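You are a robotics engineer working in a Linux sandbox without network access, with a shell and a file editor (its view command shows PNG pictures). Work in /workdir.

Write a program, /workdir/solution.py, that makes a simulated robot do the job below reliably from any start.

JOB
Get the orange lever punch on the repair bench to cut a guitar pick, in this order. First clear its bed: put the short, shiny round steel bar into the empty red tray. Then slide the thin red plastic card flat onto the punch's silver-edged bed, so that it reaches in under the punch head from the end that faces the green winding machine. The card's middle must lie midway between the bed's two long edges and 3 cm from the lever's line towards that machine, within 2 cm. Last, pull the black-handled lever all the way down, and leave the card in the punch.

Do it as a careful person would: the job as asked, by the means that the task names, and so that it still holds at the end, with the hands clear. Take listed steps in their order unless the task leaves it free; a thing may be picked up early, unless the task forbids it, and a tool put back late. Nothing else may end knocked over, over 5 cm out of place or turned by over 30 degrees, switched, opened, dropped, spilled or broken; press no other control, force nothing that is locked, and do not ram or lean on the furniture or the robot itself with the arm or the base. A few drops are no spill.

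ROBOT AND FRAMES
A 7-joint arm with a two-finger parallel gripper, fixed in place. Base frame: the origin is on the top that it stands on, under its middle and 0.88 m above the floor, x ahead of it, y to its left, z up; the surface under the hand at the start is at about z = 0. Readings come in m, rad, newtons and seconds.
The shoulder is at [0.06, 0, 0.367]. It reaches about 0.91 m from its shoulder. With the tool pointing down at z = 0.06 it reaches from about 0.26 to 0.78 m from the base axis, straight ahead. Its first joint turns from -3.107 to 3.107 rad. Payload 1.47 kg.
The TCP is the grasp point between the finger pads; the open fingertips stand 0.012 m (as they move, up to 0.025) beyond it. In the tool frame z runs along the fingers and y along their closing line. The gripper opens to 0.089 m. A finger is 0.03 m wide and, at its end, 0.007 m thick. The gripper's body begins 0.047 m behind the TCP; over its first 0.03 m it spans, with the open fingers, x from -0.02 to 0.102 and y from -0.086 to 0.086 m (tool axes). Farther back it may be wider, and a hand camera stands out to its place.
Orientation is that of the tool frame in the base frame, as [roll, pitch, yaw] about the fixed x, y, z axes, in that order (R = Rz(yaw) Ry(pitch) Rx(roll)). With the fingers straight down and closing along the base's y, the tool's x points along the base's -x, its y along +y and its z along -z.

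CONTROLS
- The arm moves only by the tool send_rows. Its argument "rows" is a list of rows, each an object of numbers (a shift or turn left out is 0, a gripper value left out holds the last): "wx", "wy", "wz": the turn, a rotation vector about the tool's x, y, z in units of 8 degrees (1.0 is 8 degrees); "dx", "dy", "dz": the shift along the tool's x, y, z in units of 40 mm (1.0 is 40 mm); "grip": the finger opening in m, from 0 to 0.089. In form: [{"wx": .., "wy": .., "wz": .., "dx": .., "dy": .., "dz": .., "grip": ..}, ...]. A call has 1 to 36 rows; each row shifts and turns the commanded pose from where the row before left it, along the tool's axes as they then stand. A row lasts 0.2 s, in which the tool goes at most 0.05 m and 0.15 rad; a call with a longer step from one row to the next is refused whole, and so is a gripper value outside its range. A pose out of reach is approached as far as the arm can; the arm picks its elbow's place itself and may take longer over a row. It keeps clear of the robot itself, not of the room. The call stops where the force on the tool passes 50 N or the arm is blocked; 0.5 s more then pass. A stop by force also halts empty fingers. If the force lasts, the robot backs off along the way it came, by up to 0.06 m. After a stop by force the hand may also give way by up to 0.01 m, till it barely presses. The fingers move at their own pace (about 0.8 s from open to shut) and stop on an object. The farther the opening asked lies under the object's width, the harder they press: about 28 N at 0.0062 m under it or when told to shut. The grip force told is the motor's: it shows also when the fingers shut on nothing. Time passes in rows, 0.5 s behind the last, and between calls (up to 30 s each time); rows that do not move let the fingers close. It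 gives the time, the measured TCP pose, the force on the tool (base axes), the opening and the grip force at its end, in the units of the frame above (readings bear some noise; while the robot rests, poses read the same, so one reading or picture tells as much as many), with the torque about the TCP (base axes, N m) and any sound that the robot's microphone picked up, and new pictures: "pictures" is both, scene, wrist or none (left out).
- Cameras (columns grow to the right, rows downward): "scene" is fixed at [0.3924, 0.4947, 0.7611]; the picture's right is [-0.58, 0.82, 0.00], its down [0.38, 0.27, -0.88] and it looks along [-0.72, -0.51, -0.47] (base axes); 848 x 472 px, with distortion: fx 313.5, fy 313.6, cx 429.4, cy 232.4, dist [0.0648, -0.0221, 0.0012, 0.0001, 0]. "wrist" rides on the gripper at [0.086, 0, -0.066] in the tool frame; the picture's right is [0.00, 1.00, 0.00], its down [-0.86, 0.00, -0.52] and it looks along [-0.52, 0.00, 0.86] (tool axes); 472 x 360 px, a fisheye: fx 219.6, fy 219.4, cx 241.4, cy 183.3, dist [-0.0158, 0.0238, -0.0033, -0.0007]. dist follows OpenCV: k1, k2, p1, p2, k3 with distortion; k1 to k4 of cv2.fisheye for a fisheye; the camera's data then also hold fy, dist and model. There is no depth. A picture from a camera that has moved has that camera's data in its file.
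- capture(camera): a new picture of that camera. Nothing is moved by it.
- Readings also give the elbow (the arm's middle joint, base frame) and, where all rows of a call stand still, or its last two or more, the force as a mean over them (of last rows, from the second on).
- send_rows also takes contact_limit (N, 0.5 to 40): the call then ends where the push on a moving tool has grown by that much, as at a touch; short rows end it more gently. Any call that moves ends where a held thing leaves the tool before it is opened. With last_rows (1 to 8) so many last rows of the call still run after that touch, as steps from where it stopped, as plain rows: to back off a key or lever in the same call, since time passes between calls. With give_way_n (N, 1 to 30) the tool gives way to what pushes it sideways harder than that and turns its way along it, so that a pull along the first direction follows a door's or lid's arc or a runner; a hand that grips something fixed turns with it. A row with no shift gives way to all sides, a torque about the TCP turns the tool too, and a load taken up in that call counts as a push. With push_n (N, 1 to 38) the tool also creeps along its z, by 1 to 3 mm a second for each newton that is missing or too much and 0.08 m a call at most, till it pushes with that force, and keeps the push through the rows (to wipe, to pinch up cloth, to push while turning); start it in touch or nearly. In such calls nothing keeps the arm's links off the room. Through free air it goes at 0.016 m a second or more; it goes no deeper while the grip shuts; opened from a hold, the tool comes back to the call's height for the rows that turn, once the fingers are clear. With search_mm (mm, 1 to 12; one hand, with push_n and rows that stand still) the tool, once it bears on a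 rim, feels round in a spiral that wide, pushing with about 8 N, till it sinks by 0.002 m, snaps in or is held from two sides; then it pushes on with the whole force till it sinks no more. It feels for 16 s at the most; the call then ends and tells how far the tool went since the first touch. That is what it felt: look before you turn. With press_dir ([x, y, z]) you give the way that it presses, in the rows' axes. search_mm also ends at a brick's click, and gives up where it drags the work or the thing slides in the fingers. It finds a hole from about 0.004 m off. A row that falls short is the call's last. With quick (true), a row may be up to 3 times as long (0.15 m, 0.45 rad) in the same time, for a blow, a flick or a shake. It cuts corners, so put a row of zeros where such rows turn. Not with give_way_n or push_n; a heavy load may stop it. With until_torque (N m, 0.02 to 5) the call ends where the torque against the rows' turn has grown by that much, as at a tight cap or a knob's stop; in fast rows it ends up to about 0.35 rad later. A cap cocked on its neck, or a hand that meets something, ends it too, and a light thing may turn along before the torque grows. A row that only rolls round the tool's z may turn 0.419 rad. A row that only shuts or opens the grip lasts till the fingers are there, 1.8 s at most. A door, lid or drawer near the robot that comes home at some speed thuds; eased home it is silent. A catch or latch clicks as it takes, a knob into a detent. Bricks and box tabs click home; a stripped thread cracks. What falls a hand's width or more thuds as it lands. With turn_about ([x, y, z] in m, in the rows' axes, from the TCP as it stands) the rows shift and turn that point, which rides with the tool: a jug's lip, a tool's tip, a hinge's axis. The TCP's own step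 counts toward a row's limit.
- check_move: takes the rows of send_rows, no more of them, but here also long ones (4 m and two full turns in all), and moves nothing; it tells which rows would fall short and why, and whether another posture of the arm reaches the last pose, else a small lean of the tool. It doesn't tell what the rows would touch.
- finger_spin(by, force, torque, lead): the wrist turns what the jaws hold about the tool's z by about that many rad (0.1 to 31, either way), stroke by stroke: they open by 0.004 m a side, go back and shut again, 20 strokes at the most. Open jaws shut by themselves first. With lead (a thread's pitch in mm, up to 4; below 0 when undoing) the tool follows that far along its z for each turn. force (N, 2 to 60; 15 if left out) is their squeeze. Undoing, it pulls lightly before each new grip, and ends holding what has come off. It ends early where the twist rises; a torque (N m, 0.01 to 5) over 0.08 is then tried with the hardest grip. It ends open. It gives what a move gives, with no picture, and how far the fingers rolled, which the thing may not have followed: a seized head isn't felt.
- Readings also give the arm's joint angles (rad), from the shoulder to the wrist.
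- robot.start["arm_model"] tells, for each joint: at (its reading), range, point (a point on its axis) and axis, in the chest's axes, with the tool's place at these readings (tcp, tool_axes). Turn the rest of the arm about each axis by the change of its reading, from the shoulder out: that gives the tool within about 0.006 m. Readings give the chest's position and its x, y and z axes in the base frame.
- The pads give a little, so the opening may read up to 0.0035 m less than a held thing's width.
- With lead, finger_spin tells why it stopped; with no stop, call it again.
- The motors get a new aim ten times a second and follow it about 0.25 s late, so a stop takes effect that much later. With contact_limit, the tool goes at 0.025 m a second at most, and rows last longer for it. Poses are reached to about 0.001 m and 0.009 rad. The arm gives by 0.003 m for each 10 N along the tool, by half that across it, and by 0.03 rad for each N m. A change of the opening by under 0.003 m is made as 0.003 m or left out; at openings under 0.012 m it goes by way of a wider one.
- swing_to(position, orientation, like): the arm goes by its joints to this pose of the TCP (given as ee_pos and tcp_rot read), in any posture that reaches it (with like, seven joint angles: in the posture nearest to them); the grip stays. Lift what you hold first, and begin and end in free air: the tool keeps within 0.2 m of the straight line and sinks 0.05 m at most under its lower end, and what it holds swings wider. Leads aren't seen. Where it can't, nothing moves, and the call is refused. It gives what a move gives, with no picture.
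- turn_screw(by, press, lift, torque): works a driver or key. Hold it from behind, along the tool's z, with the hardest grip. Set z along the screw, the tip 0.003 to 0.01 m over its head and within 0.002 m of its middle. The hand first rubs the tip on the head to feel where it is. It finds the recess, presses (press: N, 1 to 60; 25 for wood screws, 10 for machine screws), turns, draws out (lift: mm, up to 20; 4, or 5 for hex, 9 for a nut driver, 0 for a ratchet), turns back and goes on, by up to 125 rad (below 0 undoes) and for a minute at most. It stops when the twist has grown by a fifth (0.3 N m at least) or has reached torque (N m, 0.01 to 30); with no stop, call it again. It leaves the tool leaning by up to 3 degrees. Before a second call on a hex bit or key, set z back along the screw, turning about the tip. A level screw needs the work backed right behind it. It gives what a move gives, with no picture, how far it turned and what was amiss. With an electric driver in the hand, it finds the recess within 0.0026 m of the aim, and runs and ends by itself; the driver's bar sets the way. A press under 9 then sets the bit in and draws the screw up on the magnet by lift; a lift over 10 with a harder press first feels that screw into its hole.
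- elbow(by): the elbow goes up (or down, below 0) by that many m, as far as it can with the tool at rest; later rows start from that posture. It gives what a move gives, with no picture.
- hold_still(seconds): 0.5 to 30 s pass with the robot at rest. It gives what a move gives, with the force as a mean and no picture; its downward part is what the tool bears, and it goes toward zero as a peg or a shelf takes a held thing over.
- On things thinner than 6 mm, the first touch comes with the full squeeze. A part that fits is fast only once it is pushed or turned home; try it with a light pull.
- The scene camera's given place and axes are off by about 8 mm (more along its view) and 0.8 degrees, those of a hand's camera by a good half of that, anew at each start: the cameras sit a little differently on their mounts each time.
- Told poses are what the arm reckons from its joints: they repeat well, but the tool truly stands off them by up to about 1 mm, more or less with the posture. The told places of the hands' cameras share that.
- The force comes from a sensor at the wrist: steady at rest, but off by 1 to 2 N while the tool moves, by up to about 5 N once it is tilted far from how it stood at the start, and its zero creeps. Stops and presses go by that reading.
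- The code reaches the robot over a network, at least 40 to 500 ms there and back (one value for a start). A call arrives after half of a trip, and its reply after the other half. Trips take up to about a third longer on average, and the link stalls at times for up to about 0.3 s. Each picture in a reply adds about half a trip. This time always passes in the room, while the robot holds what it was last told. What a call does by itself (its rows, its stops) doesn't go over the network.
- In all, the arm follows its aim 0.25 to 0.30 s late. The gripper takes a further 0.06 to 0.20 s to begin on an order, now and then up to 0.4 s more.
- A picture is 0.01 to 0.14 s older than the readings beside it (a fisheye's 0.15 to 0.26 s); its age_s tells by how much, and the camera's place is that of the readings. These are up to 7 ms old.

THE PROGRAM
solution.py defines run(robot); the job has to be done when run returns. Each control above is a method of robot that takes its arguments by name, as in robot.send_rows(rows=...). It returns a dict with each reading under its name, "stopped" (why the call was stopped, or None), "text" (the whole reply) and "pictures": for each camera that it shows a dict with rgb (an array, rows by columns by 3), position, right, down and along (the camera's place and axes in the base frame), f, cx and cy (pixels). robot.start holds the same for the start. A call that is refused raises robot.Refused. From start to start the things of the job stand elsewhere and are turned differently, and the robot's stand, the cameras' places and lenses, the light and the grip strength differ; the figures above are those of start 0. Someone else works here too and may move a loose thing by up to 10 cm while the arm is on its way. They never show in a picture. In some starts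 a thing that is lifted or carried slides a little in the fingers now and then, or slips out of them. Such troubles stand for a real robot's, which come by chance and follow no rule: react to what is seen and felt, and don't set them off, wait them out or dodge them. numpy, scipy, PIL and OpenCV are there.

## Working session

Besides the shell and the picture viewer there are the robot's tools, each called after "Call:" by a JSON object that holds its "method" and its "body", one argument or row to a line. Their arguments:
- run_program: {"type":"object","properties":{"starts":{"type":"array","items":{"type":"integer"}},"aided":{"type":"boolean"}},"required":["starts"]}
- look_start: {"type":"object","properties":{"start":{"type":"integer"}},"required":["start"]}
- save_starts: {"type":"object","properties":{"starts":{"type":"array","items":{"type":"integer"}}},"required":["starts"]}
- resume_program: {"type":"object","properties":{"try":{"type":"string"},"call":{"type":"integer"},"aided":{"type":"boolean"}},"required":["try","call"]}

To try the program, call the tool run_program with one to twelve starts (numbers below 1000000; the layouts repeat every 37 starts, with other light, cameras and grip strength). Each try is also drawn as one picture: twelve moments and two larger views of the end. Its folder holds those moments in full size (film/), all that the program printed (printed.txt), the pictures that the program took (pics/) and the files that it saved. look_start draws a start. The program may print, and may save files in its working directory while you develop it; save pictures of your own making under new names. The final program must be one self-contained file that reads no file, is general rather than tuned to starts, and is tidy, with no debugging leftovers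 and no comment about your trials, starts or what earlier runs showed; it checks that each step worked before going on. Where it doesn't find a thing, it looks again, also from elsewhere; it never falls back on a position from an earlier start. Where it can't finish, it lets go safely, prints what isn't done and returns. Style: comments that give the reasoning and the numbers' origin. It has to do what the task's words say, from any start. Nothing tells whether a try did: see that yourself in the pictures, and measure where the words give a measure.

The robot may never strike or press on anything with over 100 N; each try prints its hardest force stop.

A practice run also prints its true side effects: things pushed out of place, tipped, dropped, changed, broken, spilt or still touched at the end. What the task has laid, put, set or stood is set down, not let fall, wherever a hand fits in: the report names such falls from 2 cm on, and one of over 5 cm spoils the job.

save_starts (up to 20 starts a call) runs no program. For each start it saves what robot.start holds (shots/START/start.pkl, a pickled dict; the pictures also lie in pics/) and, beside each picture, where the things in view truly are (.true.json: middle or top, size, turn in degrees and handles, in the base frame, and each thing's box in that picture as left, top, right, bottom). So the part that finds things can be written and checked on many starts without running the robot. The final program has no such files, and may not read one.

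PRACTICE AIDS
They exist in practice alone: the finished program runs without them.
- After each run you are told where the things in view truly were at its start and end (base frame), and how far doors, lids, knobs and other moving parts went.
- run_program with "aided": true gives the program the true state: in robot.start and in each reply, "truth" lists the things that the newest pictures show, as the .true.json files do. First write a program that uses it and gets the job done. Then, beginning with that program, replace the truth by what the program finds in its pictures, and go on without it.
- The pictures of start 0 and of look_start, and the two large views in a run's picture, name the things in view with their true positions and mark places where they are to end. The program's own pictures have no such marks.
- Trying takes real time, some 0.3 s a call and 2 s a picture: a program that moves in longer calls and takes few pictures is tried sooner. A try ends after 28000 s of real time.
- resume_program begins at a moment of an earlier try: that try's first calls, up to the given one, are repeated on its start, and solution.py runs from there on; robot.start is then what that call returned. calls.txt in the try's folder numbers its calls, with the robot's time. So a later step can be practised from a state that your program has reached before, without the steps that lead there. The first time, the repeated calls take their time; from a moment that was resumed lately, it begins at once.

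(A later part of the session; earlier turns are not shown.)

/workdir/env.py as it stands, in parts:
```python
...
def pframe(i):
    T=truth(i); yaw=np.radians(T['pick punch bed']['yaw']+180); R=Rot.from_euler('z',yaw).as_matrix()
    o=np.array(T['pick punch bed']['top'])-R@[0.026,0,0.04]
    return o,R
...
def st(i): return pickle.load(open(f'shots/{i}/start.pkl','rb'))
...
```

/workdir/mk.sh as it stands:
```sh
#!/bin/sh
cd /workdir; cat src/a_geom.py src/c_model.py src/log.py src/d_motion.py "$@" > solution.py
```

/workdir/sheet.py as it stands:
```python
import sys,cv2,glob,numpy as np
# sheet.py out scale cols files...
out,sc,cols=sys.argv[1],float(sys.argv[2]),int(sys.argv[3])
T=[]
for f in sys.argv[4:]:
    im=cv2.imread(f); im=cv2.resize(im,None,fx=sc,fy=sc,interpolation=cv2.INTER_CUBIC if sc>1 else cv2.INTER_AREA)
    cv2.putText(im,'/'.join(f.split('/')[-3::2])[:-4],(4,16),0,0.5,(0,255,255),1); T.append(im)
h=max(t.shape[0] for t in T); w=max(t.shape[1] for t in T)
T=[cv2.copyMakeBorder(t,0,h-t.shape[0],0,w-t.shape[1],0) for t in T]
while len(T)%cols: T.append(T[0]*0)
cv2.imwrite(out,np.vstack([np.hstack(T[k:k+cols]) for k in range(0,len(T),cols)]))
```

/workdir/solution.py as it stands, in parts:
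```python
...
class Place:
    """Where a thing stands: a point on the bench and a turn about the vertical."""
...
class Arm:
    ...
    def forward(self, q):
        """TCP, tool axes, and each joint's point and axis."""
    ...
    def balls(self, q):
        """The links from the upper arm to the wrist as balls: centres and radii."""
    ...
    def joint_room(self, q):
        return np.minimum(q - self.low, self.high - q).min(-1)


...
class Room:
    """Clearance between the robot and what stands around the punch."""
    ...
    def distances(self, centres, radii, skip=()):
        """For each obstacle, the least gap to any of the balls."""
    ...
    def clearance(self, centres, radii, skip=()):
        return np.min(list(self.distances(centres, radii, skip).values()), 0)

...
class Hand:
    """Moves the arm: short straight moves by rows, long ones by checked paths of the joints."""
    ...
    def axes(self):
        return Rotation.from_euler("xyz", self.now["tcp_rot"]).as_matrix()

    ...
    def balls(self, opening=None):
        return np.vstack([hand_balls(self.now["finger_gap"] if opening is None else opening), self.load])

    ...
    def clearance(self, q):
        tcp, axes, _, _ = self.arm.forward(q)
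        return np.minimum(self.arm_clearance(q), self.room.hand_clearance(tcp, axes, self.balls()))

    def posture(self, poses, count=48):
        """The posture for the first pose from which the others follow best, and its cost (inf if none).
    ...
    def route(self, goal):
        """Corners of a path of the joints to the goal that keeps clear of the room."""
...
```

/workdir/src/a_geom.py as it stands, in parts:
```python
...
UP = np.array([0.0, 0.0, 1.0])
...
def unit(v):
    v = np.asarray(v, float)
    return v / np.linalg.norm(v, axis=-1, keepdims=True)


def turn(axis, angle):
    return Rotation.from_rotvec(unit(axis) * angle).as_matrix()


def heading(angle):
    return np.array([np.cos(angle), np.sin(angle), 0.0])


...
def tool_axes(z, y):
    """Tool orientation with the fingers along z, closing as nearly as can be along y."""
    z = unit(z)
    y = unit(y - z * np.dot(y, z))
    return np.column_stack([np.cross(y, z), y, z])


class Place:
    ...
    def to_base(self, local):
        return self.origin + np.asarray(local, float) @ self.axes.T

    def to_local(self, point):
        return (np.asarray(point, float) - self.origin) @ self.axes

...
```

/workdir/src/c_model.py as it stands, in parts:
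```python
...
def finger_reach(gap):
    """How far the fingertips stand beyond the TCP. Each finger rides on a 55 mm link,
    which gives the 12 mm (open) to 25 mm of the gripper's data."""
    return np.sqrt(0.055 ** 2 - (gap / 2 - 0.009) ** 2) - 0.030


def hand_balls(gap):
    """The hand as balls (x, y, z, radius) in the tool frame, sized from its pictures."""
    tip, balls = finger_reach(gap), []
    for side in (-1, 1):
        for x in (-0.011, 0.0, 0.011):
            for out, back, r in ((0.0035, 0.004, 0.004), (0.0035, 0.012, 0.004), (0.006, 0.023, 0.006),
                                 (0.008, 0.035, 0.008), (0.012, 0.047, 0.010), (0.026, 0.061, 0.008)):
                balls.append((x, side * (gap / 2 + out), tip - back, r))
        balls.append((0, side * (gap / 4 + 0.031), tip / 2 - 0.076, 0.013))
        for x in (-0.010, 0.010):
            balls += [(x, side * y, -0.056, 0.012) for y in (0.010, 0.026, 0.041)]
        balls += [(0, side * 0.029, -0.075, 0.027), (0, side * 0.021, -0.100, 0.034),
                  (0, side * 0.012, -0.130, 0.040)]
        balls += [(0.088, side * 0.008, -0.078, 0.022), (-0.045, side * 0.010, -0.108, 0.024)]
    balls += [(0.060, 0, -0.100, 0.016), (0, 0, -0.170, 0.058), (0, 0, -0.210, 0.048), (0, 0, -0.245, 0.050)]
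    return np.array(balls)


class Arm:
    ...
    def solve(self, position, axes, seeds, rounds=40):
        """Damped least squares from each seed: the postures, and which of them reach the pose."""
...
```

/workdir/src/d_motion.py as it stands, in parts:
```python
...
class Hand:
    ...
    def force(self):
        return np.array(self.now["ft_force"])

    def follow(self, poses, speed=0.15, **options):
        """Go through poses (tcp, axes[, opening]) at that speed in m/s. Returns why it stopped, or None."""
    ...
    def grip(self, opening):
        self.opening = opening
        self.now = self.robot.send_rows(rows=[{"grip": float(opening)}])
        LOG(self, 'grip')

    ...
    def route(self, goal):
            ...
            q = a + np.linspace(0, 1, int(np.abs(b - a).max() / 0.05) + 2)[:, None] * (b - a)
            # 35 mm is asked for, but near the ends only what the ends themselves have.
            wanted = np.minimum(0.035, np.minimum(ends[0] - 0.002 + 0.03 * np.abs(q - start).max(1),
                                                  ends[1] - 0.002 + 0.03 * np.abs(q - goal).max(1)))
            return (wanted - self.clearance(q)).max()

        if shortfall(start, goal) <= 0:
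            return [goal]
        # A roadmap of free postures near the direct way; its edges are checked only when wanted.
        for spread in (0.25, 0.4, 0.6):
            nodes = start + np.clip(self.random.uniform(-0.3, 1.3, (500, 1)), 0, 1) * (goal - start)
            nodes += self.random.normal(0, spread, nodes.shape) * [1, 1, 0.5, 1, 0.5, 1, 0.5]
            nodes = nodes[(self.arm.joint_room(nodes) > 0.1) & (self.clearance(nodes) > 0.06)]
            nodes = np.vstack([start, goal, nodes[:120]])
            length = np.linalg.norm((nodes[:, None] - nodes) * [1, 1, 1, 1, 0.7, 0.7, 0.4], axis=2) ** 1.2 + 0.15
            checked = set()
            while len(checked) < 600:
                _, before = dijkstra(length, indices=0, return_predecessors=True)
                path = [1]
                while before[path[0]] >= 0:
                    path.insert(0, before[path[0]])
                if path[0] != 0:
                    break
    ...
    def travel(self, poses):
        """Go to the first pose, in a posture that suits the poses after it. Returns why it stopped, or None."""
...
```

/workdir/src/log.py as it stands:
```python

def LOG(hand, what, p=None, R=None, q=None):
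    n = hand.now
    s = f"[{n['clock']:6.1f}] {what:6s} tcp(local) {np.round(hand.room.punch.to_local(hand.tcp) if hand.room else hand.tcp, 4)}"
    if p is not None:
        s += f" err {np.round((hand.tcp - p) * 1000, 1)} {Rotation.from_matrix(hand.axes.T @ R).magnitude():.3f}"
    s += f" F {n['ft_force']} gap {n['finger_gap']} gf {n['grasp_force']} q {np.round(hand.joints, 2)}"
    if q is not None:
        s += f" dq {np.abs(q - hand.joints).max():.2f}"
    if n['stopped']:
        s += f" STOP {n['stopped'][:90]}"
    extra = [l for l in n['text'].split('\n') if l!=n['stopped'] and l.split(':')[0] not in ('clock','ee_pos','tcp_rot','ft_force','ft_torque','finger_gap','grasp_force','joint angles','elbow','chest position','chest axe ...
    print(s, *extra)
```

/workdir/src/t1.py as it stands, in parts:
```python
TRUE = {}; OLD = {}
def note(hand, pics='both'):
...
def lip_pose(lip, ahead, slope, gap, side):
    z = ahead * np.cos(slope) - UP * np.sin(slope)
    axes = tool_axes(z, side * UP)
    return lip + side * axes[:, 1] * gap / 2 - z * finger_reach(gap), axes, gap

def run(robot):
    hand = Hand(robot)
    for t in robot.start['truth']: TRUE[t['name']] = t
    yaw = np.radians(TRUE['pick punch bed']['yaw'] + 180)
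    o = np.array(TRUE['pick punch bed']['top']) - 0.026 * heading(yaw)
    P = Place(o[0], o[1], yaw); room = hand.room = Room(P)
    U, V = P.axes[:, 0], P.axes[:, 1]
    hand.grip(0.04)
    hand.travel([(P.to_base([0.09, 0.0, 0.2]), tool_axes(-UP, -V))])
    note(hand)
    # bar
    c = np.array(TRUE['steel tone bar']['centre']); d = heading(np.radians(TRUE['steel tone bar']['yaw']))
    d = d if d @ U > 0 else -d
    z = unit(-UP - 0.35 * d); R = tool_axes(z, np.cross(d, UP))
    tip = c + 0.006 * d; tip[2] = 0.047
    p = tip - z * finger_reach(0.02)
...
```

Call:
{"method": "run_program", "body": {
  "starts": [4],
  "aided": true
}}

```text
start 4: the program ran to its end; ended at 62 s after 37 calls; force stops 0; side effects: none; picture: runs/006_start4/film.png
truly, at the start (base frame, m): steel tone bar middle [0.273, -0.436, 0.05], turned -14.0 degrees; reject tray middle [0.424, -0.078, 0.015], turned 82.0 degrees; celluloid blank middle [0.1, -0.2, 0.022], turned -90.0 degrees; pick punch bed top [0.266, -0.44, 0.04], turned 180.0 degrees; pick punch lever middle [0.24, -0.385, 0.155], turned to -0.0 degrees (shut 0.0, open 27.0); pickup winder crank middle [0.478, -0.43, 0.122], turned to 0.0 degrees (shut 0.0, open 360.0)
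truly, at the end (base frame, m): steel tone bar middle [0.43, -0.248, 0.011], turned -8.0 degrees; reject tray middle [0.429, -0.064, 0.015], turned 83.0 degrees; celluloid blank middle [0.099, -0.177, 0.022], turned -88.0 degrees; pick punch bed top [0.266, -0.44, 0.04], turned 180.0 degrees; pick punch lever middle [0.24, -0.385, 0.155], turned to -0.0 degrees (shut 0.0, open 27.0); guitar polish tin middle [0.1, -0.2, 0.011], turned -90.0 degrees; sponge middle [0.446, -0.192, 0.016]; pickup winder crank middle [0.478, -0.43, 0.122], turned to 0.0 degrees (shut 0.0, open 360.0); felt dauber middle [0.39, 0.045, 0.029], turned -90.0 degrees
truly, parts that move: pick punch lever turns from 0 (shut) to 27 (open) degrees: -0 at the start, -0 to -0 on the way, -0 at the end; pickup winder crank turns from 0 (shut) to 360 (open) degrees: 0 at the start, 0 to 0 on the way, 0 at the end; pickup bobbin turns from 0 (shut) to 360 (open) degrees: -0 at the start, -0 to -0 on the way, -0 at the end; guitar tuner power switch turns from 0 (shut) to 24 (open) degrees: -0 at the start, -0 to -0 on the way, -0 at the end; turntable start button slides from 0 (shut) to 3 (open) mm: -0 at the start, -0 to -0 on the way, -0 at the end
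r [ 0.5 -0.4 -0.2] 0.003 F [0.1, -0.2, -0.1] gap 0.0221 gf 0.1 q [-0.58  0.25  0.1   2.01 -0.04  1.38  0.49] dq 0.03
[  38.3] swing  tcp(local) [0.0833 0.1798 0.3116] err [-0.2 -0.1 -0.2] 0.002 F [0.4, -0.3, 0.0] gap 0.0221 gf 0.0 q [-0.87  0.24  0.13  1.8  -0.06  1.76  0.93] dq 0.05
[  40.1] swing  tcp(local) [-0.1513  0.2505  0.2878] err [-0.4 -0.3 -0.3] 0.004 F [0.7, 0.2, 0.0] gap 0.0221 gf 0.0 q [-1.05  0.3  -0.15  2.17 -0.16  2.02  1.59] dq 0.03
[  41.7] swing  tcp(local) [-0.1616  0.2104  0.1092] err [-0.2 -0.1 -0.6] 0.004 F [0.6, 0.4, -0.2] gap 0.0221 gf 0.2 q [-1.34  0.68 -0.19  2.08  0.12  1.56  1.74] dq 0.05
[  42.9] swing  tcp(local) [-0.1399  0.154   0.1017] err [ 0.1  0.1 -0.3] 0.005 F [0.9, 0.7, 0.0] gap 0.0221 gf 0.1 q [-1.36  0.72 -0.14  1.93  0.14  1.56  1.55] dq 0.03
[  45.8] follow tcp(local) [-0.1399  0.1689  0.0418] err [ 0.1  0.  -0.2] 0.006 F [0.7, 0.0, -0.3] gap 0.0221 gf 0.1 q [-1.35  0.85 -0.13  1.93  0.16  1.42  1.52]
[  47.4] follow tcp(local) [-0.1396  0.1678  0.0322] err [ 0.4 -1.1 10.2] 0.008 F [1.0, 0.0, 1.1] gap 0.0221 gf 0.0 q [-1.35  0.87 -0.13  1.92  0.17  1.4   1.52] STOP stopped in row 4: the force on the tool changed by as much as was asked; the commanded pos
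[  48.4] follow tcp(local) [-0.1403  0.1689  0.0325] err [-0.3  0.   0.5] 0.008 F [0.5, -0.5, 1.9] gap 0.0221 gf 0.0 q [-1.35  0.87 -0.14  1.92  0.16  1.41  1.52]
[  50.0] follow tcp(local) [-0.1404  0.1895  0.0328] err [-0.4  0.6  0.8] 0.006 F [0.7, 0.0, -0.1] gap 0.0221 gf 0.1 q [-1.34  0.84 -0.14  2.    0.17  1.36  1.52]
[  53.7] follow tcp(local) [-0.1404  0.1871  0.0591] err [-0.4  0.4  0.9] 0.007 F [0.6, 0.3, -0.3] gap 0.0221 gf 0.1 q [-1.36  0.95 -0.14  1.82  0.16  1.65  1.52]
    truth celluloid blank [-0.14   0.246  0.029] -90.0 tilt 18 [0.016, 0.043]
[  56.5] follow tcp(local) [-0.1402  0.1844  0.0481] err [-0.2  0.5  0.6] 0.008 F [0.8, 0.5, -0.1] gap 0.0012 gf 23.3 q [-1.36  0.99 -0.14  1.79  0.16  1.64  1.52]
[  57.5] grip   tcp(local) [-0.1402  0.1844  0.0482] F [1.0, 0.5, -0.1] gap 0.0012 gf 23.4 q [-1.36  0.99 -0.14  1.79  0.16  1.64  1.52]
    truth celluloid blank [-0.14   0.247  0.029] -90.0 tilt 17 [0.016, 0.042]
[  60.2] follow tcp(local) [-0.1403  0.1814  0.0864] err [ -0.3   3.4 -43.9] 0.070 F [0.7, 0.3, -0.2] gap 0.0 gf 21.9 q [-1.36  0.84 -0.14  1.88  0.14  1.64  1.52] STOP stopped in row 3: the held thing left the tool; the commanded pose is now the measured one
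    truth celluloid blank [-0.141  0.263  0.022] -88.0 tilt 1 [0.021, 0.023]
```

```bash
cd /workdir; cut -c1-250 runs/006_start4/printed.txt | head -30; cat runs/006_start4/calls.txt | tail -14; python3 sheet.py v/a.png 1 4 $(ls runs/006_start4/pics/*wrist.png | tail -n 8)
```

```text
[   1.5] grip   tcp(local) [0.1093 0.2057 0.4928] F [0.0, 0.1, -0.1] gap 0.04 gf 0.1 q [-0.67 -0.33 -0.01  1.9  -0.    1.57  2.46]
[   4.5] swing  tcp(local) [0.1309 0.0846 0.3574] err [-0.  -0.1 -0. ] 0.004 F [0.1, -0.1, 0.3] gap 0.04 gf 0.1 q [-0.68 -0.01 -0.16  1.96 -0.01  1.19  0.73] dq 0.17
[   7.4] swing  tcp(local) [ 9.060e-02 -1.000e-04  1.999e-01] err [ 0.6 -0.1 -0.1] 0.004 F [0.2, 0.1, 0.2] gap 0.04 gf 0.1 q [-1.    0.32 -0.01  2.02  0.    0.8  -1.02] dq 0.04
    truth steel tone bar [0.033 0.004 0.05 ] -14.0 tilt 0 [0.04, 0.06]
    truth reject tray [0.184 0.362 0.015] 82.0 tilt 0 [0.0, 0.03]
    truth celluloid blank [-0.14   0.24   0.022] -90.0 tilt 0 [0.021, 0.022]
    truth lever -0.0
    truth guitar polish tin [-0.14   0.24   0.011] -90.0 tilt 0 [0.0, 0.021]
clr [('bed block', np.float64(0.004181837137528965)), ('column', np.float64(0.010357260220984047)), ('lever arm', np.float64(0.021320976231472204))]
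[  10.6] follow tcp(local) [ 0.0661 -0.0048  0.1274] err [ 0.  -0.6  0.2] 0.003 F [0.2, 0.2, 0.0] gap 0.04 gf 0.1 q [-0.86  0.59 -0.14  1.82 -0.18  1.   -0.62]
[  13.7] follow tcp(local) [0.046  0.     0.0704] err [-0.8 -0.6 -0.2] 0.004 F [0.1, -0.3, 0.3] gap 0.04 gf 0.1 q [-0.88  0.68 -0.15  1.88 -0.19  0.85 -0.61]
[  15.1] grip   tcp(local) [0.0462 0.     0.0706] F [0.2, -0.5, 0.3] gap 0.0221 gf 28.2 q [-0.87  0.68 -0.15  1.88 -0.19  0.85 -0.61]
[  19.1] follow tcp(local) [1.065e-01 1.000e-04 1.702e-01] err [-0.3 -0.5 -0.4] 0.004 F [0.2, -0.3, -0.7] gap 0.0221 gf 27.2 q [-0.83  0.57 -0.09  1.7  -0.18  1.15 -0.58]
    truth steel tone bar [0.093 0.003 0.147] -14.0 tilt 3 [0.135, 0.158]
[  22.1] swing  tcp(local) [0.2114 0.2722 0.1426] err [ 13.6 -86.4   7. ] 0.026 F [2.2, 4.6, -0.4] gap 0.0 gf 21.7 q [-0.42  0.38  0.04  2.08 -0.06  1.   -0.12] dq 0.16 STOP the held thing left the tool; the commanded pose is now the measured one sto
[  24.2] follow tcp(local) [0.1964 0.3455 0.0509] err [ -1.4 -13.1   0.3] 0.016 F [0.3, -0.4, 0.1] gap 0.0 gf 21.4 q [-0.31  0.52  0.06  2.22 -0.05  0.73  0.05]
[  26.2] follow tcp(local) [0.1977 0.3451 0.0321] err [ -0.1 -13.5   6.5] 0.016 F [0.4, -0.3, 0.6] gap 0.0 gf 21.8 q [-0.31  0.58  0.06  2.2  -0.05  0.69  0.05] STOP stopped in row 5: the force on the tool changed by as much as was asked; the command
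    truth steel tone bar [0.19  0.192 0.011] -8.0 tilt 90 [0.0, 0.022]
    truth reject tray [0.186 0.364 0.015] 83.0 tilt 0 [0.0, 0.03]
[  28.9] grip   tcp(local) [0.1973 0.3447 0.0324] F [0.6, 0.3, 1.6] gap 0.0352 gf 0.0 q [-0.31  0.58  0.06  2.2  -0.05  0.69  0.05]
[  30.7] follow tcp(local) [0.197  0.359  0.1556] err [-0.8  0.4  0. ] 0.005 F [-0.2, -0.3, 0.3] gap 0.0347 gf 0.0 q [-0.3   0.26  0.09  2.22 -0.02  1.    0.04]
    truth reject tray [0.189 0.376 0.015] 83.0 tilt 0 [0.0, 0.03]
[  33.4] grip   tcp(local) [0.1973 0.3586 0.1555] F [0.1, -0.2, -0.1] gap 0.0221 gf 0.1 q [-0.3   0.26  0.09  2.22 -0.02  1.    0.04]
[  36.6] swing  tcp(local) [0.1597 0.258  0.2262] err [ 0.5 -0.4 -0.2] 0.003 F [0.1, -0.2, -0.1] gap 0.0221 gf 0.1 q [-0.58  0.25  0.1   2.01 -0.04  1.38  0.49] dq 0.03
[  38.3] swing  tcp(local) [0.0833 0.1798 0.3116] err [-0.2 -0.1 -0.2] 0.002 F [0.4, -0.3, 0.0] gap 0.0221 gf 0.0 q [-0.87  0.24  0.13  1.8  -0.06  1.76  0.93] dq 0.05
[  40.1] swing  tcp(local) [-0.1513  0.2505  0.2878] err [-0.4 -0.3 -0.3] 0.004 F [0.7, 0.2, 0.0] gap 0.0221 gf 0.0 q [-1.05  0.3  -0.15  2.17 -0.16  2.02  1.59] dq 0.03
[  41.7] swing  tcp(local) [-0.1616  0.2104  0.1092] err [-0.2 -0.1 -0.6] 0.004 F [0.6, 0.4, -0.2] gap 0.0221 gf 0.2 q [-1.34  0.68 -0.19  2.08  0.12  1.56  1.74] dq 0.05
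[  42.9] swing  tcp(local) [-0.1399  0.154   0.1017] err [ 0.1  0.1 -0.3] 0.005 F [0.9, 0.7, 0.0] gap 0.0221 gf 0.1 q [-1.36  0.72 -0.14  1.93  0.14  1.56  1.55] dq 0.03
[  45.8] follow tcp(local) [-0.1399  0.1689  0.0418] err [ 0.1  0.  -0.2] 0.006 F [0.7, 0.0, -0.3] gap 0.0221 gf 0.1 q [-1.35  0.85 -0.13  1.93  0.16  1.42  1.52]
[  47.4] follow tcp(local) [-0.1396  0.1678  0.0322] err [ 0.4 -1.1 10.2] 0.008 F [1.0, 0.0, 1.1] gap 0.0221 gf 0.0 q [-1.35  0.87 -0.13  1.92  0.17  1.4   1.52] STOP stopped in row 4: the force on the tool changed by as much as was asked; the comman
24 42.9 s swing_to
25 43.9 s send_rows
26 45.8 s send_rows
27 47.4 s send_rows
28 48.4 s send_rows
29 50.0 s send_rows
30 51.0 s send_rows
31 53.7 s send_rows
32 54.6 s send_rows
33 56.5 s send_rows
34 57.5 s send_rows
35 58.5 s send_rows
36 60.2 s send_rows
37 61.2 s send_rows
```

View /workdir/v/a.png

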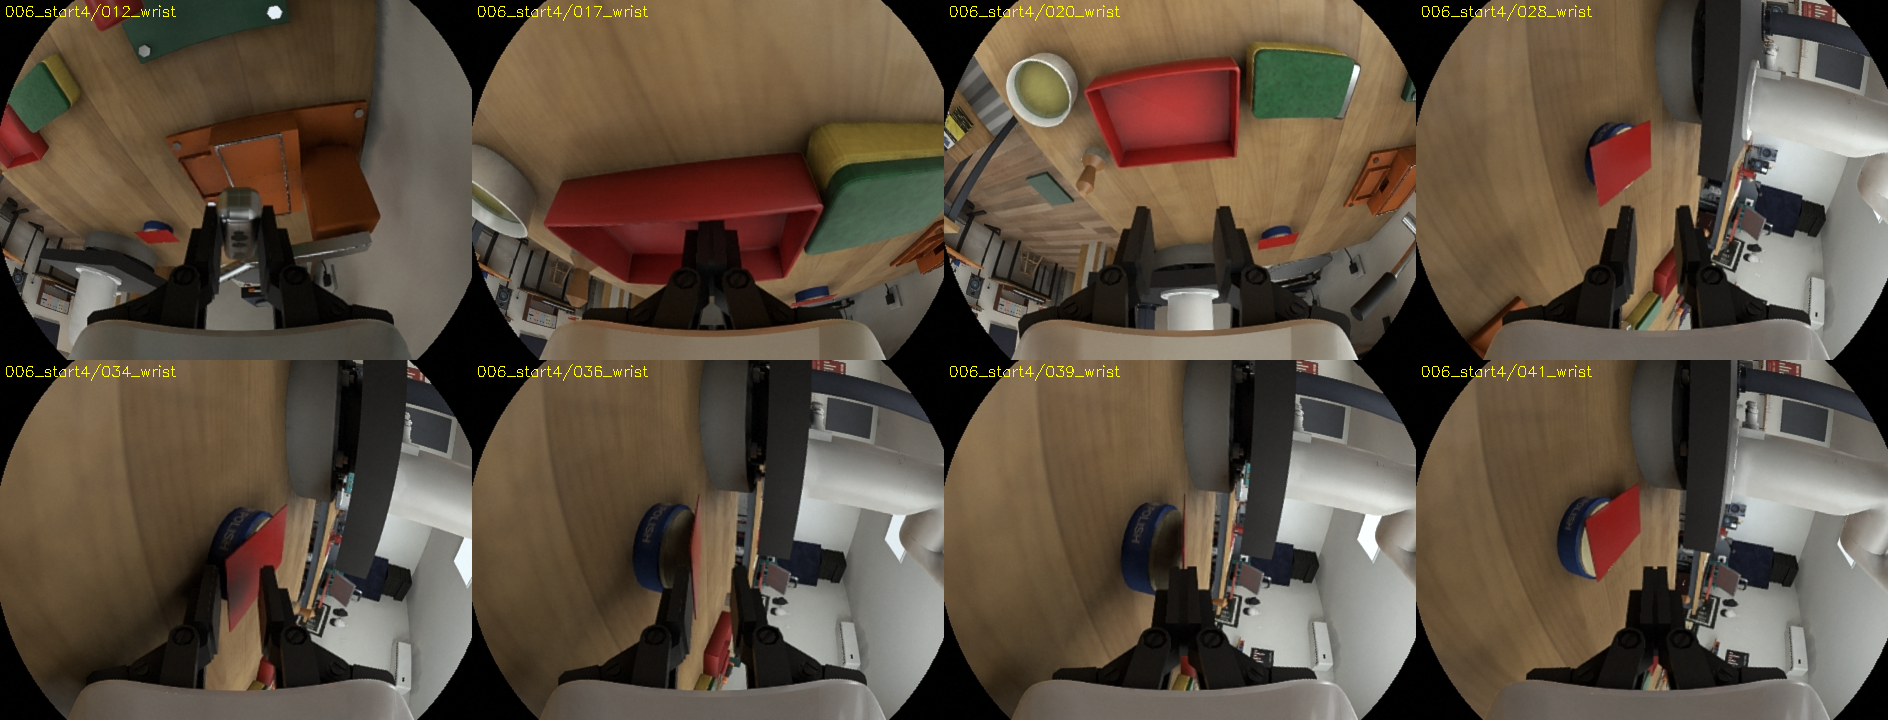

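```bash
cd /workdir; python3 - <<'E'
s=open('src/c_model.py').read()
s=s.replace("(0.012, 0.047, 0.010), (0.026, 0.061, 0.008)):","(0.014, 0.047, 0.012), (0.031, 0.063, 0.013)):")
open('src/c_model.py','w').write(s)
s=open('src/t1.py').read()
a=s.index("    hand.grip(0.04)")
open('src/t0.py','w').write(s[:a].replace("def run(robot):","def setup(robot):")+"    return hand, P, U, V\n")
E
cat > src/t2.py <<'E'
def run(robot):
    hand, P, U, V = setup(robot)
    hand.grip(0.022)
    card = P.to_base([-0.14, 0.24, 0])
    S = 1
    lip = lambda back, z, slope, gap: lip_pose(card - back * V + z * UP, V, np.radians(slope), gap, S)
    hand.travel([lip(0.0, 0.08, 42, 0.022), lip(0.06, 0.01, 33, 0.022)])
    note(hand)
    hand.follow([lip(-0.012, 0.035, 42, 0.022)], 0.08)
    hand.follow([lip(-0.012, 0.02, 42, 0.022)], 0.015, contact_limit=2)
    note(hand)
    p, R = hand.aim
    hand.follow([(p, R), (p, R), (p - 0.019 * V, R)], 0.015, push_n=2.5, press_dir=(R.T @ -UP).tolist())
    hand.aim = hand.tcp, hand.axes
    note(hand)
    hand.follow([lip(0.007, 0.045, 40, 0.022), lip(0.075, 0.04, 33, 0.022)], 0.08)
    note(hand)
    card = np.array(TRUE['celluloid blank']['centre']); card[2] = 0
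    hand.follow([lip(0.055, 0.015, 33, 0.022)], 0.06)
    hand.follow([lip(0.055, 0.0, 33, 0.022)], 0.015, contact_limit=2)
    hand.follow([lip(0.055, 0.009, 33, 0.022), lip(0.025, 0.009, 33, 0.022)], 0.03)
    note(hand)
    hand.follow([lip(0.021, 0.020, 27, 0.022), lip(0.019, 0.030, 19, 0.022)], 0.04)
    note(hand)
    hand.grip(0.0)
    note(hand)
    hand.follow([lip(0.02, 0.06, 19, 0.0)], 0.05)
    note(hand)
    lay = lambda u, z, slope, gap: lip_pose(P.to_base([u, 0, z]), -U, np.radians(slope), gap, S)
    hand.load = np.array([(x, 0, z, 0.012) for x in (-0.018, 0.018) for z in (0.03, 0.055, 0.08)])
    hand.travel([lay(0.09, 0.13, 48, 0.0), lay(0.07, 0.05, 58, 0.02)])
    note(hand)
E
./mk.sh src/t0.py src/t2.py
```

```text
(no output)
```

Call:
{"method": "run_program", "body": {
  "starts": [4,5],
  "aided": true
}}

```text
start 4: the program crashed; ended at 34 s after 21 calls; force stops 0; side effects: card is still touched; picture: runs/007_start4/film.png
truly, at the start (base frame, m): steel tone bar middle [0.273, -0.436, 0.05], turned -14.0 degrees; reject tray middle [0.424, -0.078, 0.015], turned 82.0 degrees; celluloid blank middle [0.1, -0.2, 0.022], turned -90.0 degrees; pick punch bed top [0.266, -0.44, 0.04], turned 180.0 degrees; pick punch lever middle [0.24, -0.385, 0.155], turned to -0.0 degrees (shut 0.0, open 27.0); pickup winder crank middle [0.478, -0.43, 0.122], turned to 0.0 degrees (shut 0.0, open 360.0)
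truly, at the end (base frame, m): steel tone bar middle [0.273, -0.436, 0.05], turned -14.0 degrees; reject tray middle [0.424, -0.078, 0.015], turned 82.0 degrees; celluloid blank middle [0.099, -0.209, 0.05], turned -90.0 degrees; pick punch bed top [0.266, -0.44, 0.04], turned 180.0 degrees; pick punch lever middle [0.24, -0.385, 0.155], turned to -0.0 degrees (shut 0.0, open 27.0); guitar polish tin middle [0.1, -0.2, 0.011], turned -90.0 degrees; sponge middle [0.44, -0.22, 0.016]; pickup winder crank middle [0.478, -0.43, 0.122], turned to 0.0 degrees (shut 0.0, open 360.0); felt dauber middle [0.39, 0.045, 0.029], turned -90.0 degrees
truly, parts that move: pick punch lever turns from 0 (shut) to 27 (open) degrees: -0 at the start, -0 to -0 on the way, -0 at the end; pickup winder crank turns from 0 (shut) to 360 (open) degrees: 0 at the start, 0 to 0 on the way, 0 at the end; turntable start button slides from 0 (shut) to 3 (open) mm: -0 at the start, -0 to -0 on the way, -0 at the end
 the force on the tool changed by as much as was asked; the commanded pos
[  13.3] follow tcp(local) [-0.1403  0.2219  0.0517] err [-0.5  0.6 -0.8] 0.003 F [0.7, 0.6, 2.4] gap 0.0221 gf 0.0 q [-1.34  0.56 -0.12  2.35  0.16  1.08  1.54]
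    truth celluloid blank [-0.141  0.223  0.022] -90.0 tilt 0 [0.021, 0.022]
[  16.8] follow tcp(local) [-0.1397  0.1502  0.0629] err [0.3 0.1 0.1] 0.008 F [0.7, 0.3, 0.1] gap 0.0221 gf 0.0 q [-1.36  0.78 -0.13  1.94  0.15  1.43  1.53]
    truth celluloid blank [-0.141  0.222  0.022] -90.0 tilt 0 [0.021, 0.022]
[  19.4] follow tcp(local) [-0.1406  0.1523  0.0379] err [0.4 0.2 0.1] 0.008 F [0.6, 0.2, 0.2] gap 0.0221 gf 0.1 q [-1.38  0.84 -0.11  1.92  0.14  1.38  1.54]
[  21.2] follow tcp(local) [-0.1406  0.1524  0.0307] err [0.4 0.3 7.9] 0.008 F [0.7, 0.3, -0.1] gap 0.0221 gf 0.1 q [-1.38  0.86 -0.11  1.91  0.15  1.37  1.53] STOP stopped in row 5: the force on the tool changed by as much as was asked; the commanded pos
[  23.4] follow tcp(local) [-0.1408  0.182   0.0313] err [ 0.2 -0.1 -0.5] 0.003 F [0.5, 0.0, -0.2] gap 0.0221 gf 0.2 q [-1.36  0.81 -0.12  2.02  0.16  1.31  1.53]
[  27.4] follow tcp(local) [-0.1405  0.1822  0.0478] err [ 0.5 -0.8 -0.7] 0.005 F [0.5, 0.4, -0.2] gap 0.0221 gf 0.1 q [-1.38  0.97 -0.11  1.8   0.15  1.62  1.53]
    truth celluloid blank [-0.141  0.234  0.027] -90.0 tilt 9 [0.02, 0.034]
[  30.3] grip   tcp(local) [-0.1404  0.1826  0.0482] F [0.7, 0.8, 1.5] gap 0.0012 gf 23.1 q [-1.38  0.98 -0.11  1.79  0.15  1.63  1.53]
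    truth celluloid blank [-0.141  0.236  0.032] -90.0 tilt 16 [0.019, 0.044]
[  32.8] follow tcp(local) [-0.1411  0.1785  0.0673] err [-0.1 -0.6 -0.6] 0.005 F [0.8, 0.4, -0.2] gap 0.0012 gf 22.9 q [-1.38  0.93 -0.12  1.81  0.14  1.66  1.53]
    truth celluloid blank [-0.141  0.231  0.05 ] -90.0 tilt 19 [0.035, 0.064]
Traceback (most recent call last):
  File "solution.py", line 425, in run
    hand.travel([lay(0.09, 0.13, 48, 0.0), lay(0.07, 0.05, 58, 0.02)])
    ~~~~~~~~~~~^^^^^^^^^^^^^^^^^^^^^^^^^^^^^^^^^^^^^^^^^^^^^^^^^^^^^^^
  File "solution.py", line 356, in travel
    for corner in self.route(goal):
                  ~~~~~~~~~~^^^^^^
  File "solution.py", line 349, in route
    raise Trouble("no clear way for the arm")
<run_path>.Trouble: no clear way for the arm

start 5: the program crashed; ended at 31 s after 21 calls; force stops 0; side effects: card is still touched; picture: runs/007_start5/film.png
truly, at the start (base frame, m): steel tone bar middle [0.172, -0.446, 0.05], turned -14.0 degrees; reject tray middle [0.197, -0.158, 0.015], turned 164.0 degrees; celluloid blank middle [0.0, -0.2, 0.022], turned -90.0 degrees; pick punch bed top [0.166, -0.44, 0.04], turned 180.0 degrees; pick punch lever middle [0.14, -0.385, 0.155], turned to -0.0 degrees (shut 0.0, open 27.0); pickup winder crank middle [0.378, -0.43, 0.122], turned to 0.0 degrees (shut 0.0, open 360.0); pickup bobbin middle [0.518, -0.42, 0.1], turned to -0.0 degrees (shut 0.0, open 360.0)
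truly, at the end (base frame, m): steel tone bar middle [0.172, -0.446, 0.05], turned -14.0 degrees; reject tray middle [0.197, -0.158, 0.015], turned 164.0 degrees; celluloid blank middle [-0.001, -0.214, 0.051], turned -89.0 degrees; pick punch bed top [0.166, -0.44, 0.04], turned 180.0 degrees; pick punch lever middle [0.14, -0.385, 0.155], turned to -0.0 degrees (shut 0.0, open 27.0); guitar polish tin middle [0.0, -0.2, 0.011], turned -90.0 degrees; sponge middle [0.34, -0.22, 0.016]; pickup winder crank middle [0.378, -0.43, 0.122], turned to 0.0 degrees (shut 0.0, open 360.0); felt dauber middle [0.29, 0.045, 0.029], turned -90.0 degrees
truly, parts that move: pick punch lever turns from 0 (shut) to 27 (open) degrees: -0 at the start, -0 to -0 on the way, -0 at the end; pickup winder crank turns from 0 (shut) to 360 (open) degrees: 0 at the start, 0 to 0 on the way, 0 at the end; pickup bobbin turns from 0 (shut) to 360 (open) degrees: -0 at the start, -0 to -0 on the way, -0 at the end
q [-1.5   0.54 -0.21  2.42 -0.02  1.02  1.42] STOP stopped in row 5: the force on the tool changed by as much as was asked; the commanded pos
[  12.3] follow tcp(local) [-0.1401  0.2216  0.0517] err [ 0.  -0.4 -0.6] 0.000 F [-0.5, 1.2, 1.8] gap 0.0216 gf 0.0 q [-1.5   0.57 -0.21  2.35 -0.    1.06  1.42]
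    truth celluloid blank [-0.14   0.221  0.022] -90.0 tilt 0 [0.021, 0.022]
[  15.5] follow tcp(local) [-0.1393  0.1503  0.0618] err [ 0.7  0.2 -1. ] 0.006 F [-0.6, 0.9, -0.3] gap 0.0221 gf 0.1 q [-1.49  0.8  -0.2   1.92  0.02  1.42  1.41]
[  17.9] follow tcp(local) [-0.1401  0.1514  0.0374] err [-0.1  0.3 -0.4] 0.005 F [-0.6, 0.6, 0.0] gap 0.0221 gf 0.0 q [-1.52  0.86 -0.18  1.9   0.02  1.38  1.42]
[  19.5] follow tcp(local) [-0.1396  0.1512  0.0302] err [0.4 0.1 7.4] 0.006 F [-0.4, 1.3, 1.9] gap 0.0216 gf 0.0 q [-1.52  0.88 -0.18  1.89  0.02  1.37  1.42] STOP stopped in row 5: the force on the tool changed by as much as was asked; the commanded pos
[  21.6] follow tcp(local) [-0.1406  0.181   0.0319] err [-0.6 -0.1  0.1] 0.009 F [-0.6, 0.6, 0.1] gap 0.0221 gf 0.0 q [-1.51  0.82 -0.19  2.02  0.02  1.3   1.4 ]
[  25.4] follow tcp(local) [-0.1397  0.182   0.0486] err [0.3 0.  0.1] 0.002 F [-0.4, 0.9, 0.0] gap 0.0221 gf 0.1 q [-1.51  0.98 -0.19  1.8   0.01  1.61  1.4 ]
    truth celluloid blank [-0.14   0.229  0.029] -89.0 tilt 9 [0.021, 0.036]
[  27.9] grip   tcp(local) [-0.1395  0.1824  0.049 ] F [-0.5, 1.6, 2.7] gap 0.0012 gf 23.3 q [-1.51  0.99 -0.19  1.79  0.01  1.62  1.4 ]
    truth celluloid blank [-0.14   0.231  0.034] -89.0 tilt 17 [0.02, 0.047]
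[  30.1] follow tcp(local) [-0.1398  0.1789  0.0675] err [ 0.2  0.8 -0.4] 0.002 F [-0.6, 1.0, -0.2] gap 0.0012 gf 23.7 q [-1.5   0.94 -0.2   1.81  0.01  1.64  1.4 ]
    truth celluloid blank [-0.141  0.226  0.051] -89.0 tilt 19 [0.036, 0.066]
Traceback (most recent call last):
  File "solution.py", line 425, in run
    hand.travel([lay(0.09, 0.13, 48, 0.0), lay(0.07, 0.05, 58, 0.02)])
    ~~~~~~~~~~~^^^^^^^^^^^^^^^^^^^^^^^^^^^^^^^^^^^^^^^^^^^^^^^^^^^^^^^
  File "solution.py", line 356, in travel
    for corner in self.route(goal):
                  ~~~~~~~~~~^^^^^^
  File "solution.py", line 349, in route
    raise Trouble("no clear way for the arm")
<run_path>.Trouble: no clear way for the arm
```

```bash
cd /workdir; cat > k2.py <<'E'
exec(open('solution.py').read())
from env import st,pframe
import time
class Fake:
    def __init__(s,i): s.start=st(i)
i=4; hand=Hand(Fake(i)); o,Rp=pframe(i); P=Place(o[0],o[1],np.arctan2(Rp[1,0],Rp[0,0])); room=hand.room=Room(P); U,V=P.axes[:,0],P.axes[:,1]
hand.now=dict(hand.now); hand.now['joint angles']=[-1.38,0.93,-0.12,1.81,0.14,1.66,1.53]; hand.now['finger_gap']=0.001
lay = lambda u, z, slope, gap: lip_pose(P.to_base([u, 0, z]), -U, np.radians(slope), gap, 1)
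hand.load = np.array([(x, 0, z, 0.012) for x in (-0.018, 0.018) for z in (0.03, 0.055, 0.08)])
g,c=hand.posture([lay(0.09, 0.13, 48, 0.0), lay(0.07, 0.05, 58, 0.02)]); print(g,c)
for q in (hand.joints,g):
    t,R,_,_=hand.arm.forward(q); b=hand.balls()
    print(sorted([(round(float(v),3),k) for k,v in room.distances(t[0]+b[:,:3]@R[0].T,b[:,3]).items()])[:4])
    print(sorted([(round(float(v[0]),3),k) for k,v in room.distances(*hand.arm.balls(q)).items()])[:4])
start=hand.joints
for spread in (.25,.4,.6):
    nodes = start + np.clip(hand.random.uniform(-0.3, 1.3, (500, 1)), 0, 1) * (g - start)
    nodes += hand.random.normal(0, spread, nodes.shape) * [1, 1, 0.5, 1, 0.5, 1, 0.5]
    print(((hand.arm.joint_room(nodes) > 0.1) & (hand.clearance(nodes) > 0.06)).sum())
t=time.time()
try: print(hand.route(g))
except Exception as e: print(e)
print(time.time()-t)
E
python3 k2.py
```

```text
[-0.84356974  0.83078006  0.09377485  1.41118134 -0.54945339  1.50412556
  1.02077816] 0.173239291459489
[(0.029, 'bench'), (0.038, 'stand'), (0.042, 'bed block'), (0.054, 'punch foot')]
[(0.052, 'window sill'), (0.062, 'column of the arm'), (0.068, 'lever arm'), (0.072, 'column')]
[(0.015, 'winder crank'), (0.029, 'punch head'), (0.034, 'column'), (0.037, 'bed block')]
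[(0.061, 'window sill'), (0.062, 'column of the arm'), (0.116, 'wall'), (0.164, 'winder crank')]
15
43
78
no clear way for the arm
1.0046374797821045
```

```bash
cd /workdir; python3 - <<'E'
s=open('src/d_motion.py').read()
a=s.index("        # A roadmap of free"); b=s.index("            length = np.linalg.norm((nodes")
s=s[:a]+'''        # A roadmap of postures that hold the hand above or beside the direct way, turned much as on
        # it. Edges are checked only when a shortest path wants them.
        for spread in (0.04, 0.08, 0.12):
            nodes = start + np.clip(self.random.uniform(-0.4, 1.4, (300, 1)), 0, 1) * (goal - start)
            tcp, axes, _, _ = self.arm.forward(nodes)
            tcp += self.random.normal(0, spread, tcp.shape) + self.random.uniform(0, 0.3, (len(tcp), 1)) * UP
            axes = Rotation.from_rotvec(self.random.normal(0, 3 * spread - 0.1, tcp.shape)).as_matrix() @ axes
            nodes, _ = self.arm.solve(tcp, axes, nodes, rounds=8)
            nodes = nodes[(self.arm.joint_room(nodes) > 0.1) & (self.clearance(nodes) > 0.04)]
            nodes = np.vstack([start, goal, nodes[:120]])
'''+s[b:]
open('src/d_motion.py','w').write(s)
E
cat > src/t2.py <<'E'
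def run(robot):
    hand, P, U, V = setup(robot)
    hand.grip(0.04)
    hand.travel([(P.to_base([0.09, 0.0, 0.2]), tool_axes(-UP, -V))])
    note(hand)
    c = np.array(TRUE['steel tone bar']['centre']); d = heading(np.radians(TRUE['steel tone bar']['yaw']))
    d = d if d @ U > 0 else -d
    z = unit(-UP - 0.25 * d); R = tool_axes(z, np.cross(d, UP))
    tip = c + 0.006 * d; tip[2] = 0.045
    p = tip - z * finger_reach(0.02)
    hand.follow([(p - 0.06 * z, R)])
    hand.follow([(p, R)], 0.06)
    hand.grip(0.0)
    hand.follow([(p + 0.01 * UP, R), (p + 0.01 * UP + 0.04 * U, R)], 0.08)
    note(hand)
    t = np.array(TRUE['reject tray']['centre']); t[2] = 0.015
    q = t + p - c
    hand.follow([(p + 0.01 * UP + 0.07 * U + 0.1 * V, R), (q + 0.04 * UP, R)])
    note(hand)
    hand.follow([(q + 0.012 * UP, R)], 0.1)
    hand.follow([(q - 0.01 * UP, R)], 0.025, contact_limit=3)
    hand.grip(0.035)
    hand.follow([(q + 0.12 * UP, R)])
    note(hand)

    hand.grip(0.022)
    card = P.to_base([-0.14, 0.24, 0])
    S = 1
    lip = lambda back, z, slope, gap: lip_pose(card - back * V + z * UP, V, np.radians(slope), gap, S)
    hand.travel([lip(0.0, 0.08, 42, 0.022), lip(0.06, 0.01, 33, 0.022)])
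    hand.follow([lip(-0.016, 0.035, 42, 0.022)], 0.08)
    hand.follow([lip(-0.016, 0.02, 42, 0.022)], 0.015, contact_limit=2)
    p, R = hand.aim
    hand.follow([(p, R), (p, R), (p - 0.022 * V, R)], 0.015, push_n=2.5, press_dir=(R.T @ -UP).tolist())
    hand.aim = hand.tcp, hand.axes
    hand.follow([lip(0.007, 0.045, 40, 0.022), lip(0.075, 0.04, 33, 0.022)], 0.08)
    note(hand)
    card = np.array(TRUE['celluloid blank']['centre']); card[2] = 0
    hand.follow([lip(0.055, 0.015, 33, 0.022)], 0.06)
    hand.follow([lip(0.055, 0.0, 33, 0.022)], 0.015, contact_limit=2)
    hand.follow([lip(0.055, 0.009, 33, 0.022), lip(0.023, 0.009, 33, 0.022)], 0.03)
    note(hand)
    a, b = lip(0.021, 0.020, 27, 0.022), lip(0.019, 0.030, 19, 0.022)
    hand.follow([(a[0], a[1], 0.0), (b[0], b[1], 0.0), (b[0], b[1], 0.0)], 0.1)
    hand.grip(0.0)
    note(hand)
    hand.follow([lip(0.02, 0.06, 19, 0.0)], 0.05)
    note(hand)
    lay = lambda u, z, slope, gap: lip_pose(P.to_base([u, 0, z]), -U, np.radians(slope), gap, S)
    hand.load = np.array([(x, 0, z, 0.012) for x in (-0.018, 0.018) for z in (0.03, 0.055, 0.08)])
    hand.travel([lay(0.09, 0.13, 50, 0.0), lay(0.07, 0.05, 58, 0.02)])
    note(hand)
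    # far edge onto the bed
    hand.follow([lay(0.06, 0.105, 50, 0.0)], 0.06)
    hand.follow([lay(0.06, 0.08, 50, 0.0)], 0.01, contact_limit=1.5)
    note(hand)
    tip = P.to_local(hand.tcp + hand.axes[:, 2] * finger_reach(0))
    free = (tip[2] - 0.04) / np.sin(np.radians(50)); print('free length', free)
    far = -0.015
    def arc(tilt, slope, gap, extra=0.0):
        # lower lip under a card that leans from its far edge by tilt
        depth = 0.086 - free + extra
        edge = np.array([far + 0.086 * np.cos(np.radians(tilt)), 0.04 + 0.086 * np.sin(np.radians(tilt))])
        l = edge - depth * np.array([np.cos(np.radians(slope)), np.sin(np.radians(slope))])
        return lay(l[0], l[1], slope, gap)
    hand.follow([arc(50, 50, 0.0)], 0.03)
    note(hand)
    hand.follow([arc(50, 50, 0.02)], 0.05)
    hand.grip(0.02)
    note(hand)
    hand.follow([arc(40, 53, 0.02), arc(30, 56, 0.02), arc(16, 58, 0.02)], 0.04)
    note(hand)
    tip = P.to_local(hand.aim[0] + hand.axes[:, 2] * finger_reach(0.02) - hand.axes[:, 1] * 0.01)
    hand.follow([lay(tip[0], 0.049, 58, 0.02), lay(0.085, 0.049, 62, 0.02)], 0.03)
    note(hand)
    hand.follow([lay(0.095, 0.10, 62, 0.02)], 0.1)
    hand.load = hand.load[:0]
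    hand.travel([(P.to_base([0.08, 0.0, 0.15]), tool_axes(-UP, -V))])
    note(hand)
    # lever
    hand.grip(0.06)
    pivot = P.to_base([0, -0.09, 0.13])
    def lever(deg, out=0.0):
        T = turn(-U, np.radians(deg)); z0 = turn(U, np.radians(24.6)) @ -UP
        return pivot + T @ (P.to_base([0, 0.145, 0.19]) - pivot - out * z0), T @ tool_axes(z0, -U)
    hand.travel([lever(0, 0.08), lever(0), lever(27)])
    note(hand)
    hand.follow([lever(0, -0.005)], 0.08)
    hand.grip(0.0)
    for deg in (3, 6, 10, 14, 18, 21, 23, 25, 26, 27, 28, 29):
        why = hand.follow([lever(deg, -0.005)], 0.04)
        note(hand, 'wrist')
        if why or hand.force[2] > 38: break
    hand.grip(0.06)
    note(hand)
    hand.follow([lever(27, 0.15)], 0.08)
    note(hand)
E
./mk.sh src/t0.py src/t2.py; python3 k2.py | tail -3
```

```text
78
no clear way for the arm
0.8733580112457275
```

Call:
{"method": "run_program", "body": {
  "starts": [5],
  "aided": true
}}

```text
start 5: the program crashed; ended at 58 s after 35 calls; force stops 0; side effects: winder crank was changed; card is still touched; picture: runs/008_start5/film.png
truly, at the start (base frame, m): steel tone bar middle [0.172, -0.446, 0.05], turned -14.0 degrees; reject tray middle [0.197, -0.158, 0.015], turned 164.0 degrees; celluloid blank middle [0.0, -0.2, 0.022], turned -90.0 degrees; pick punch bed top [0.166, -0.44, 0.04], turned 180.0 degrees; pick punch lever middle [0.14, -0.385, 0.155], turned to -0.0 degrees (shut 0.0, open 27.0); pickup winder crank middle [0.378, -0.43, 0.122], turned to 0.0 degrees (shut 0.0, open 360.0); pickup bobbin middle [0.518, -0.42, 0.1], turned to -0.0 degrees (shut 0.0, open 360.0)
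truly, at the end (base frame, m): steel tone bar middle [0.106, -0.433, 0.05], turned -9.0 degrees; reject tray middle [0.2, -0.148, 0.015], turned 164.0 degrees; celluloid blank middle [-0.001, -0.222, 0.053], turned -90.0 degrees; pick punch bed top [0.166, -0.44, 0.04], turned 180.0 degrees; pick punch lever middle [0.14, -0.385, 0.155], turned to -0.0 degrees (shut 0.0, open 27.0); guitar polish tin middle [0.0, -0.201, 0.011], turned -90.0 degrees; sponge middle [0.34, -0.22, 0.016]; pickup winder crank middle [0.378, -0.401, 0.102], turned to -67.9 degrees (shut 0.0, open 360.0); felt dauber middle [0.29, 0.045, 0.029], turned -90.0 degrees
truly, parts that move: pick punch lever turns from 0 (shut) to 27 (open) degrees: -0 at the start, -0 to -0 on the way, -0 at the end; pickup winder crank turns from 0 (shut) to 360 (open) degrees: 0 at the start, -67.9 to 0 on the way, -67.9 at the end; pickup bobbin turns from 0 (shut) to 360 (open) degrees: -0 at the start, -678 to -0 on the way, -678 at the end; guitar tuner power switch turns from 0 (shut) to 24 (open) degrees: -0 at the start, -0 to -0 on the way, -0 at the end
1.55  0.53 -0.18  2.43 -0.04  1.02  1.44] STOP stopped in row 5: the force on the tool changed by as much as was asked; the commanded pos
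[  42.1] follow tcp(local) [-0.14    0.2226  0.0516] err [ 0.   0.6 -0.9] 0.002 F [-0.3, 1.3, 1.9] gap 0.0216 gf 0.1 q [-1.54  0.57 -0.17  2.35 -0.03  1.07  1.44]
[  44.2] follow tcp(local) [-0.1401  0.1506  0.0625] err [-0.1  0.5 -0.3] 0.006 F [-0.6, 1.1, 0.0] gap 0.0221 gf 0.1 q [-1.53  0.78 -0.17  1.93 -0.    1.42  1.43]
    truth celluloid blank [-0.14   0.219  0.022] -90.0 tilt 0 [0.021, 0.022]
[  46.6] follow tcp(local) [-0.1403  0.1499  0.0377] err [-0.3  0.8 -0.1] 0.008 F [-0.5, 1.2, 0.2] gap 0.0221 gf 0.0 q [-1.55  0.85 -0.15  1.9  -0.    1.38  1.44]
[  48.2] follow tcp(local) [-0.1401  0.1494  0.0304] err [-0.1  0.3  7.6] 0.008 F [-0.5, 1.2, 1.3] gap 0.0216 gf 0.1 q [-1.55  0.87 -0.15  1.89  0.    1.37  1.44] STOP stopped in row 5: the force on the tool changed by as much as was asked; the commanded pos
[  50.4] follow tcp(local) [-0.1399  0.181   0.0318] err [ 0.1 -0.1 -0. ] 0.003 F [-0.7, 0.9, 0.1] gap 0.0221 gf 0.0 q [-1.54  0.82 -0.16  2.02  0.    1.3   1.43]
[  53.3] follow tcp(local) [-0.14    0.1801  0.0489] err [0.  0.1 0.4] 0.007 F [-0.7, 1.0, 1.3] gap 0.0012 gf 23.9 q [-1.54  0.99 -0.16  1.78 -0.01  1.62  1.42]
[  54.2] grip   tcp(local) [-0.14    0.1801  0.0489] F [-0.7, 0.9, 1.4] gap 0.0012 gf 23.0 q [-1.54  0.99 -0.16  1.78 -0.01  1.62  1.42]
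    truth celluloid blank [-0.14   0.222  0.035] -90.0 tilt 18 [0.021, 0.049]
    truth guitar polish tin [-0.14   0.239  0.011] -90.0 tilt 0 [0.0, 0.021]
[  56.4] follow tcp(local) [-0.1404  0.1763  0.0675] err [-0.4  0.2 -0.4] 0.006 F [-0.5, 1.0, -0.1] gap 0.0012 gf 23.3 q [-1.53  0.94 -0.18  1.79 -0.01  1.65  1.42]
    truth celluloid blank [-0.141  0.218  0.053] -90.0 tilt 19 [0.039, 0.068]
Traceback (most recent call last):
  File "solution.py", line 449, in run
    hand.travel([lay(0.09, 0.13, 50, 0.0), lay(0.07, 0.05, 58, 0.02)])
    ~~~~~~~~~~~^^^^^^^^^^^^^^^^^^^^^^^^^^^^^^^^^^^^^^^^^^^^^^^^^^^^^^^
  File "solution.py", line 360, in travel
    for corner in self.route(goal):
                  ~~~~~~~~~~^^^^^^
  File "solution.py", line 353, in route
    raise Trouble("no clear way for the arm")
<run_path>.Trouble: no clear way for the arm
```

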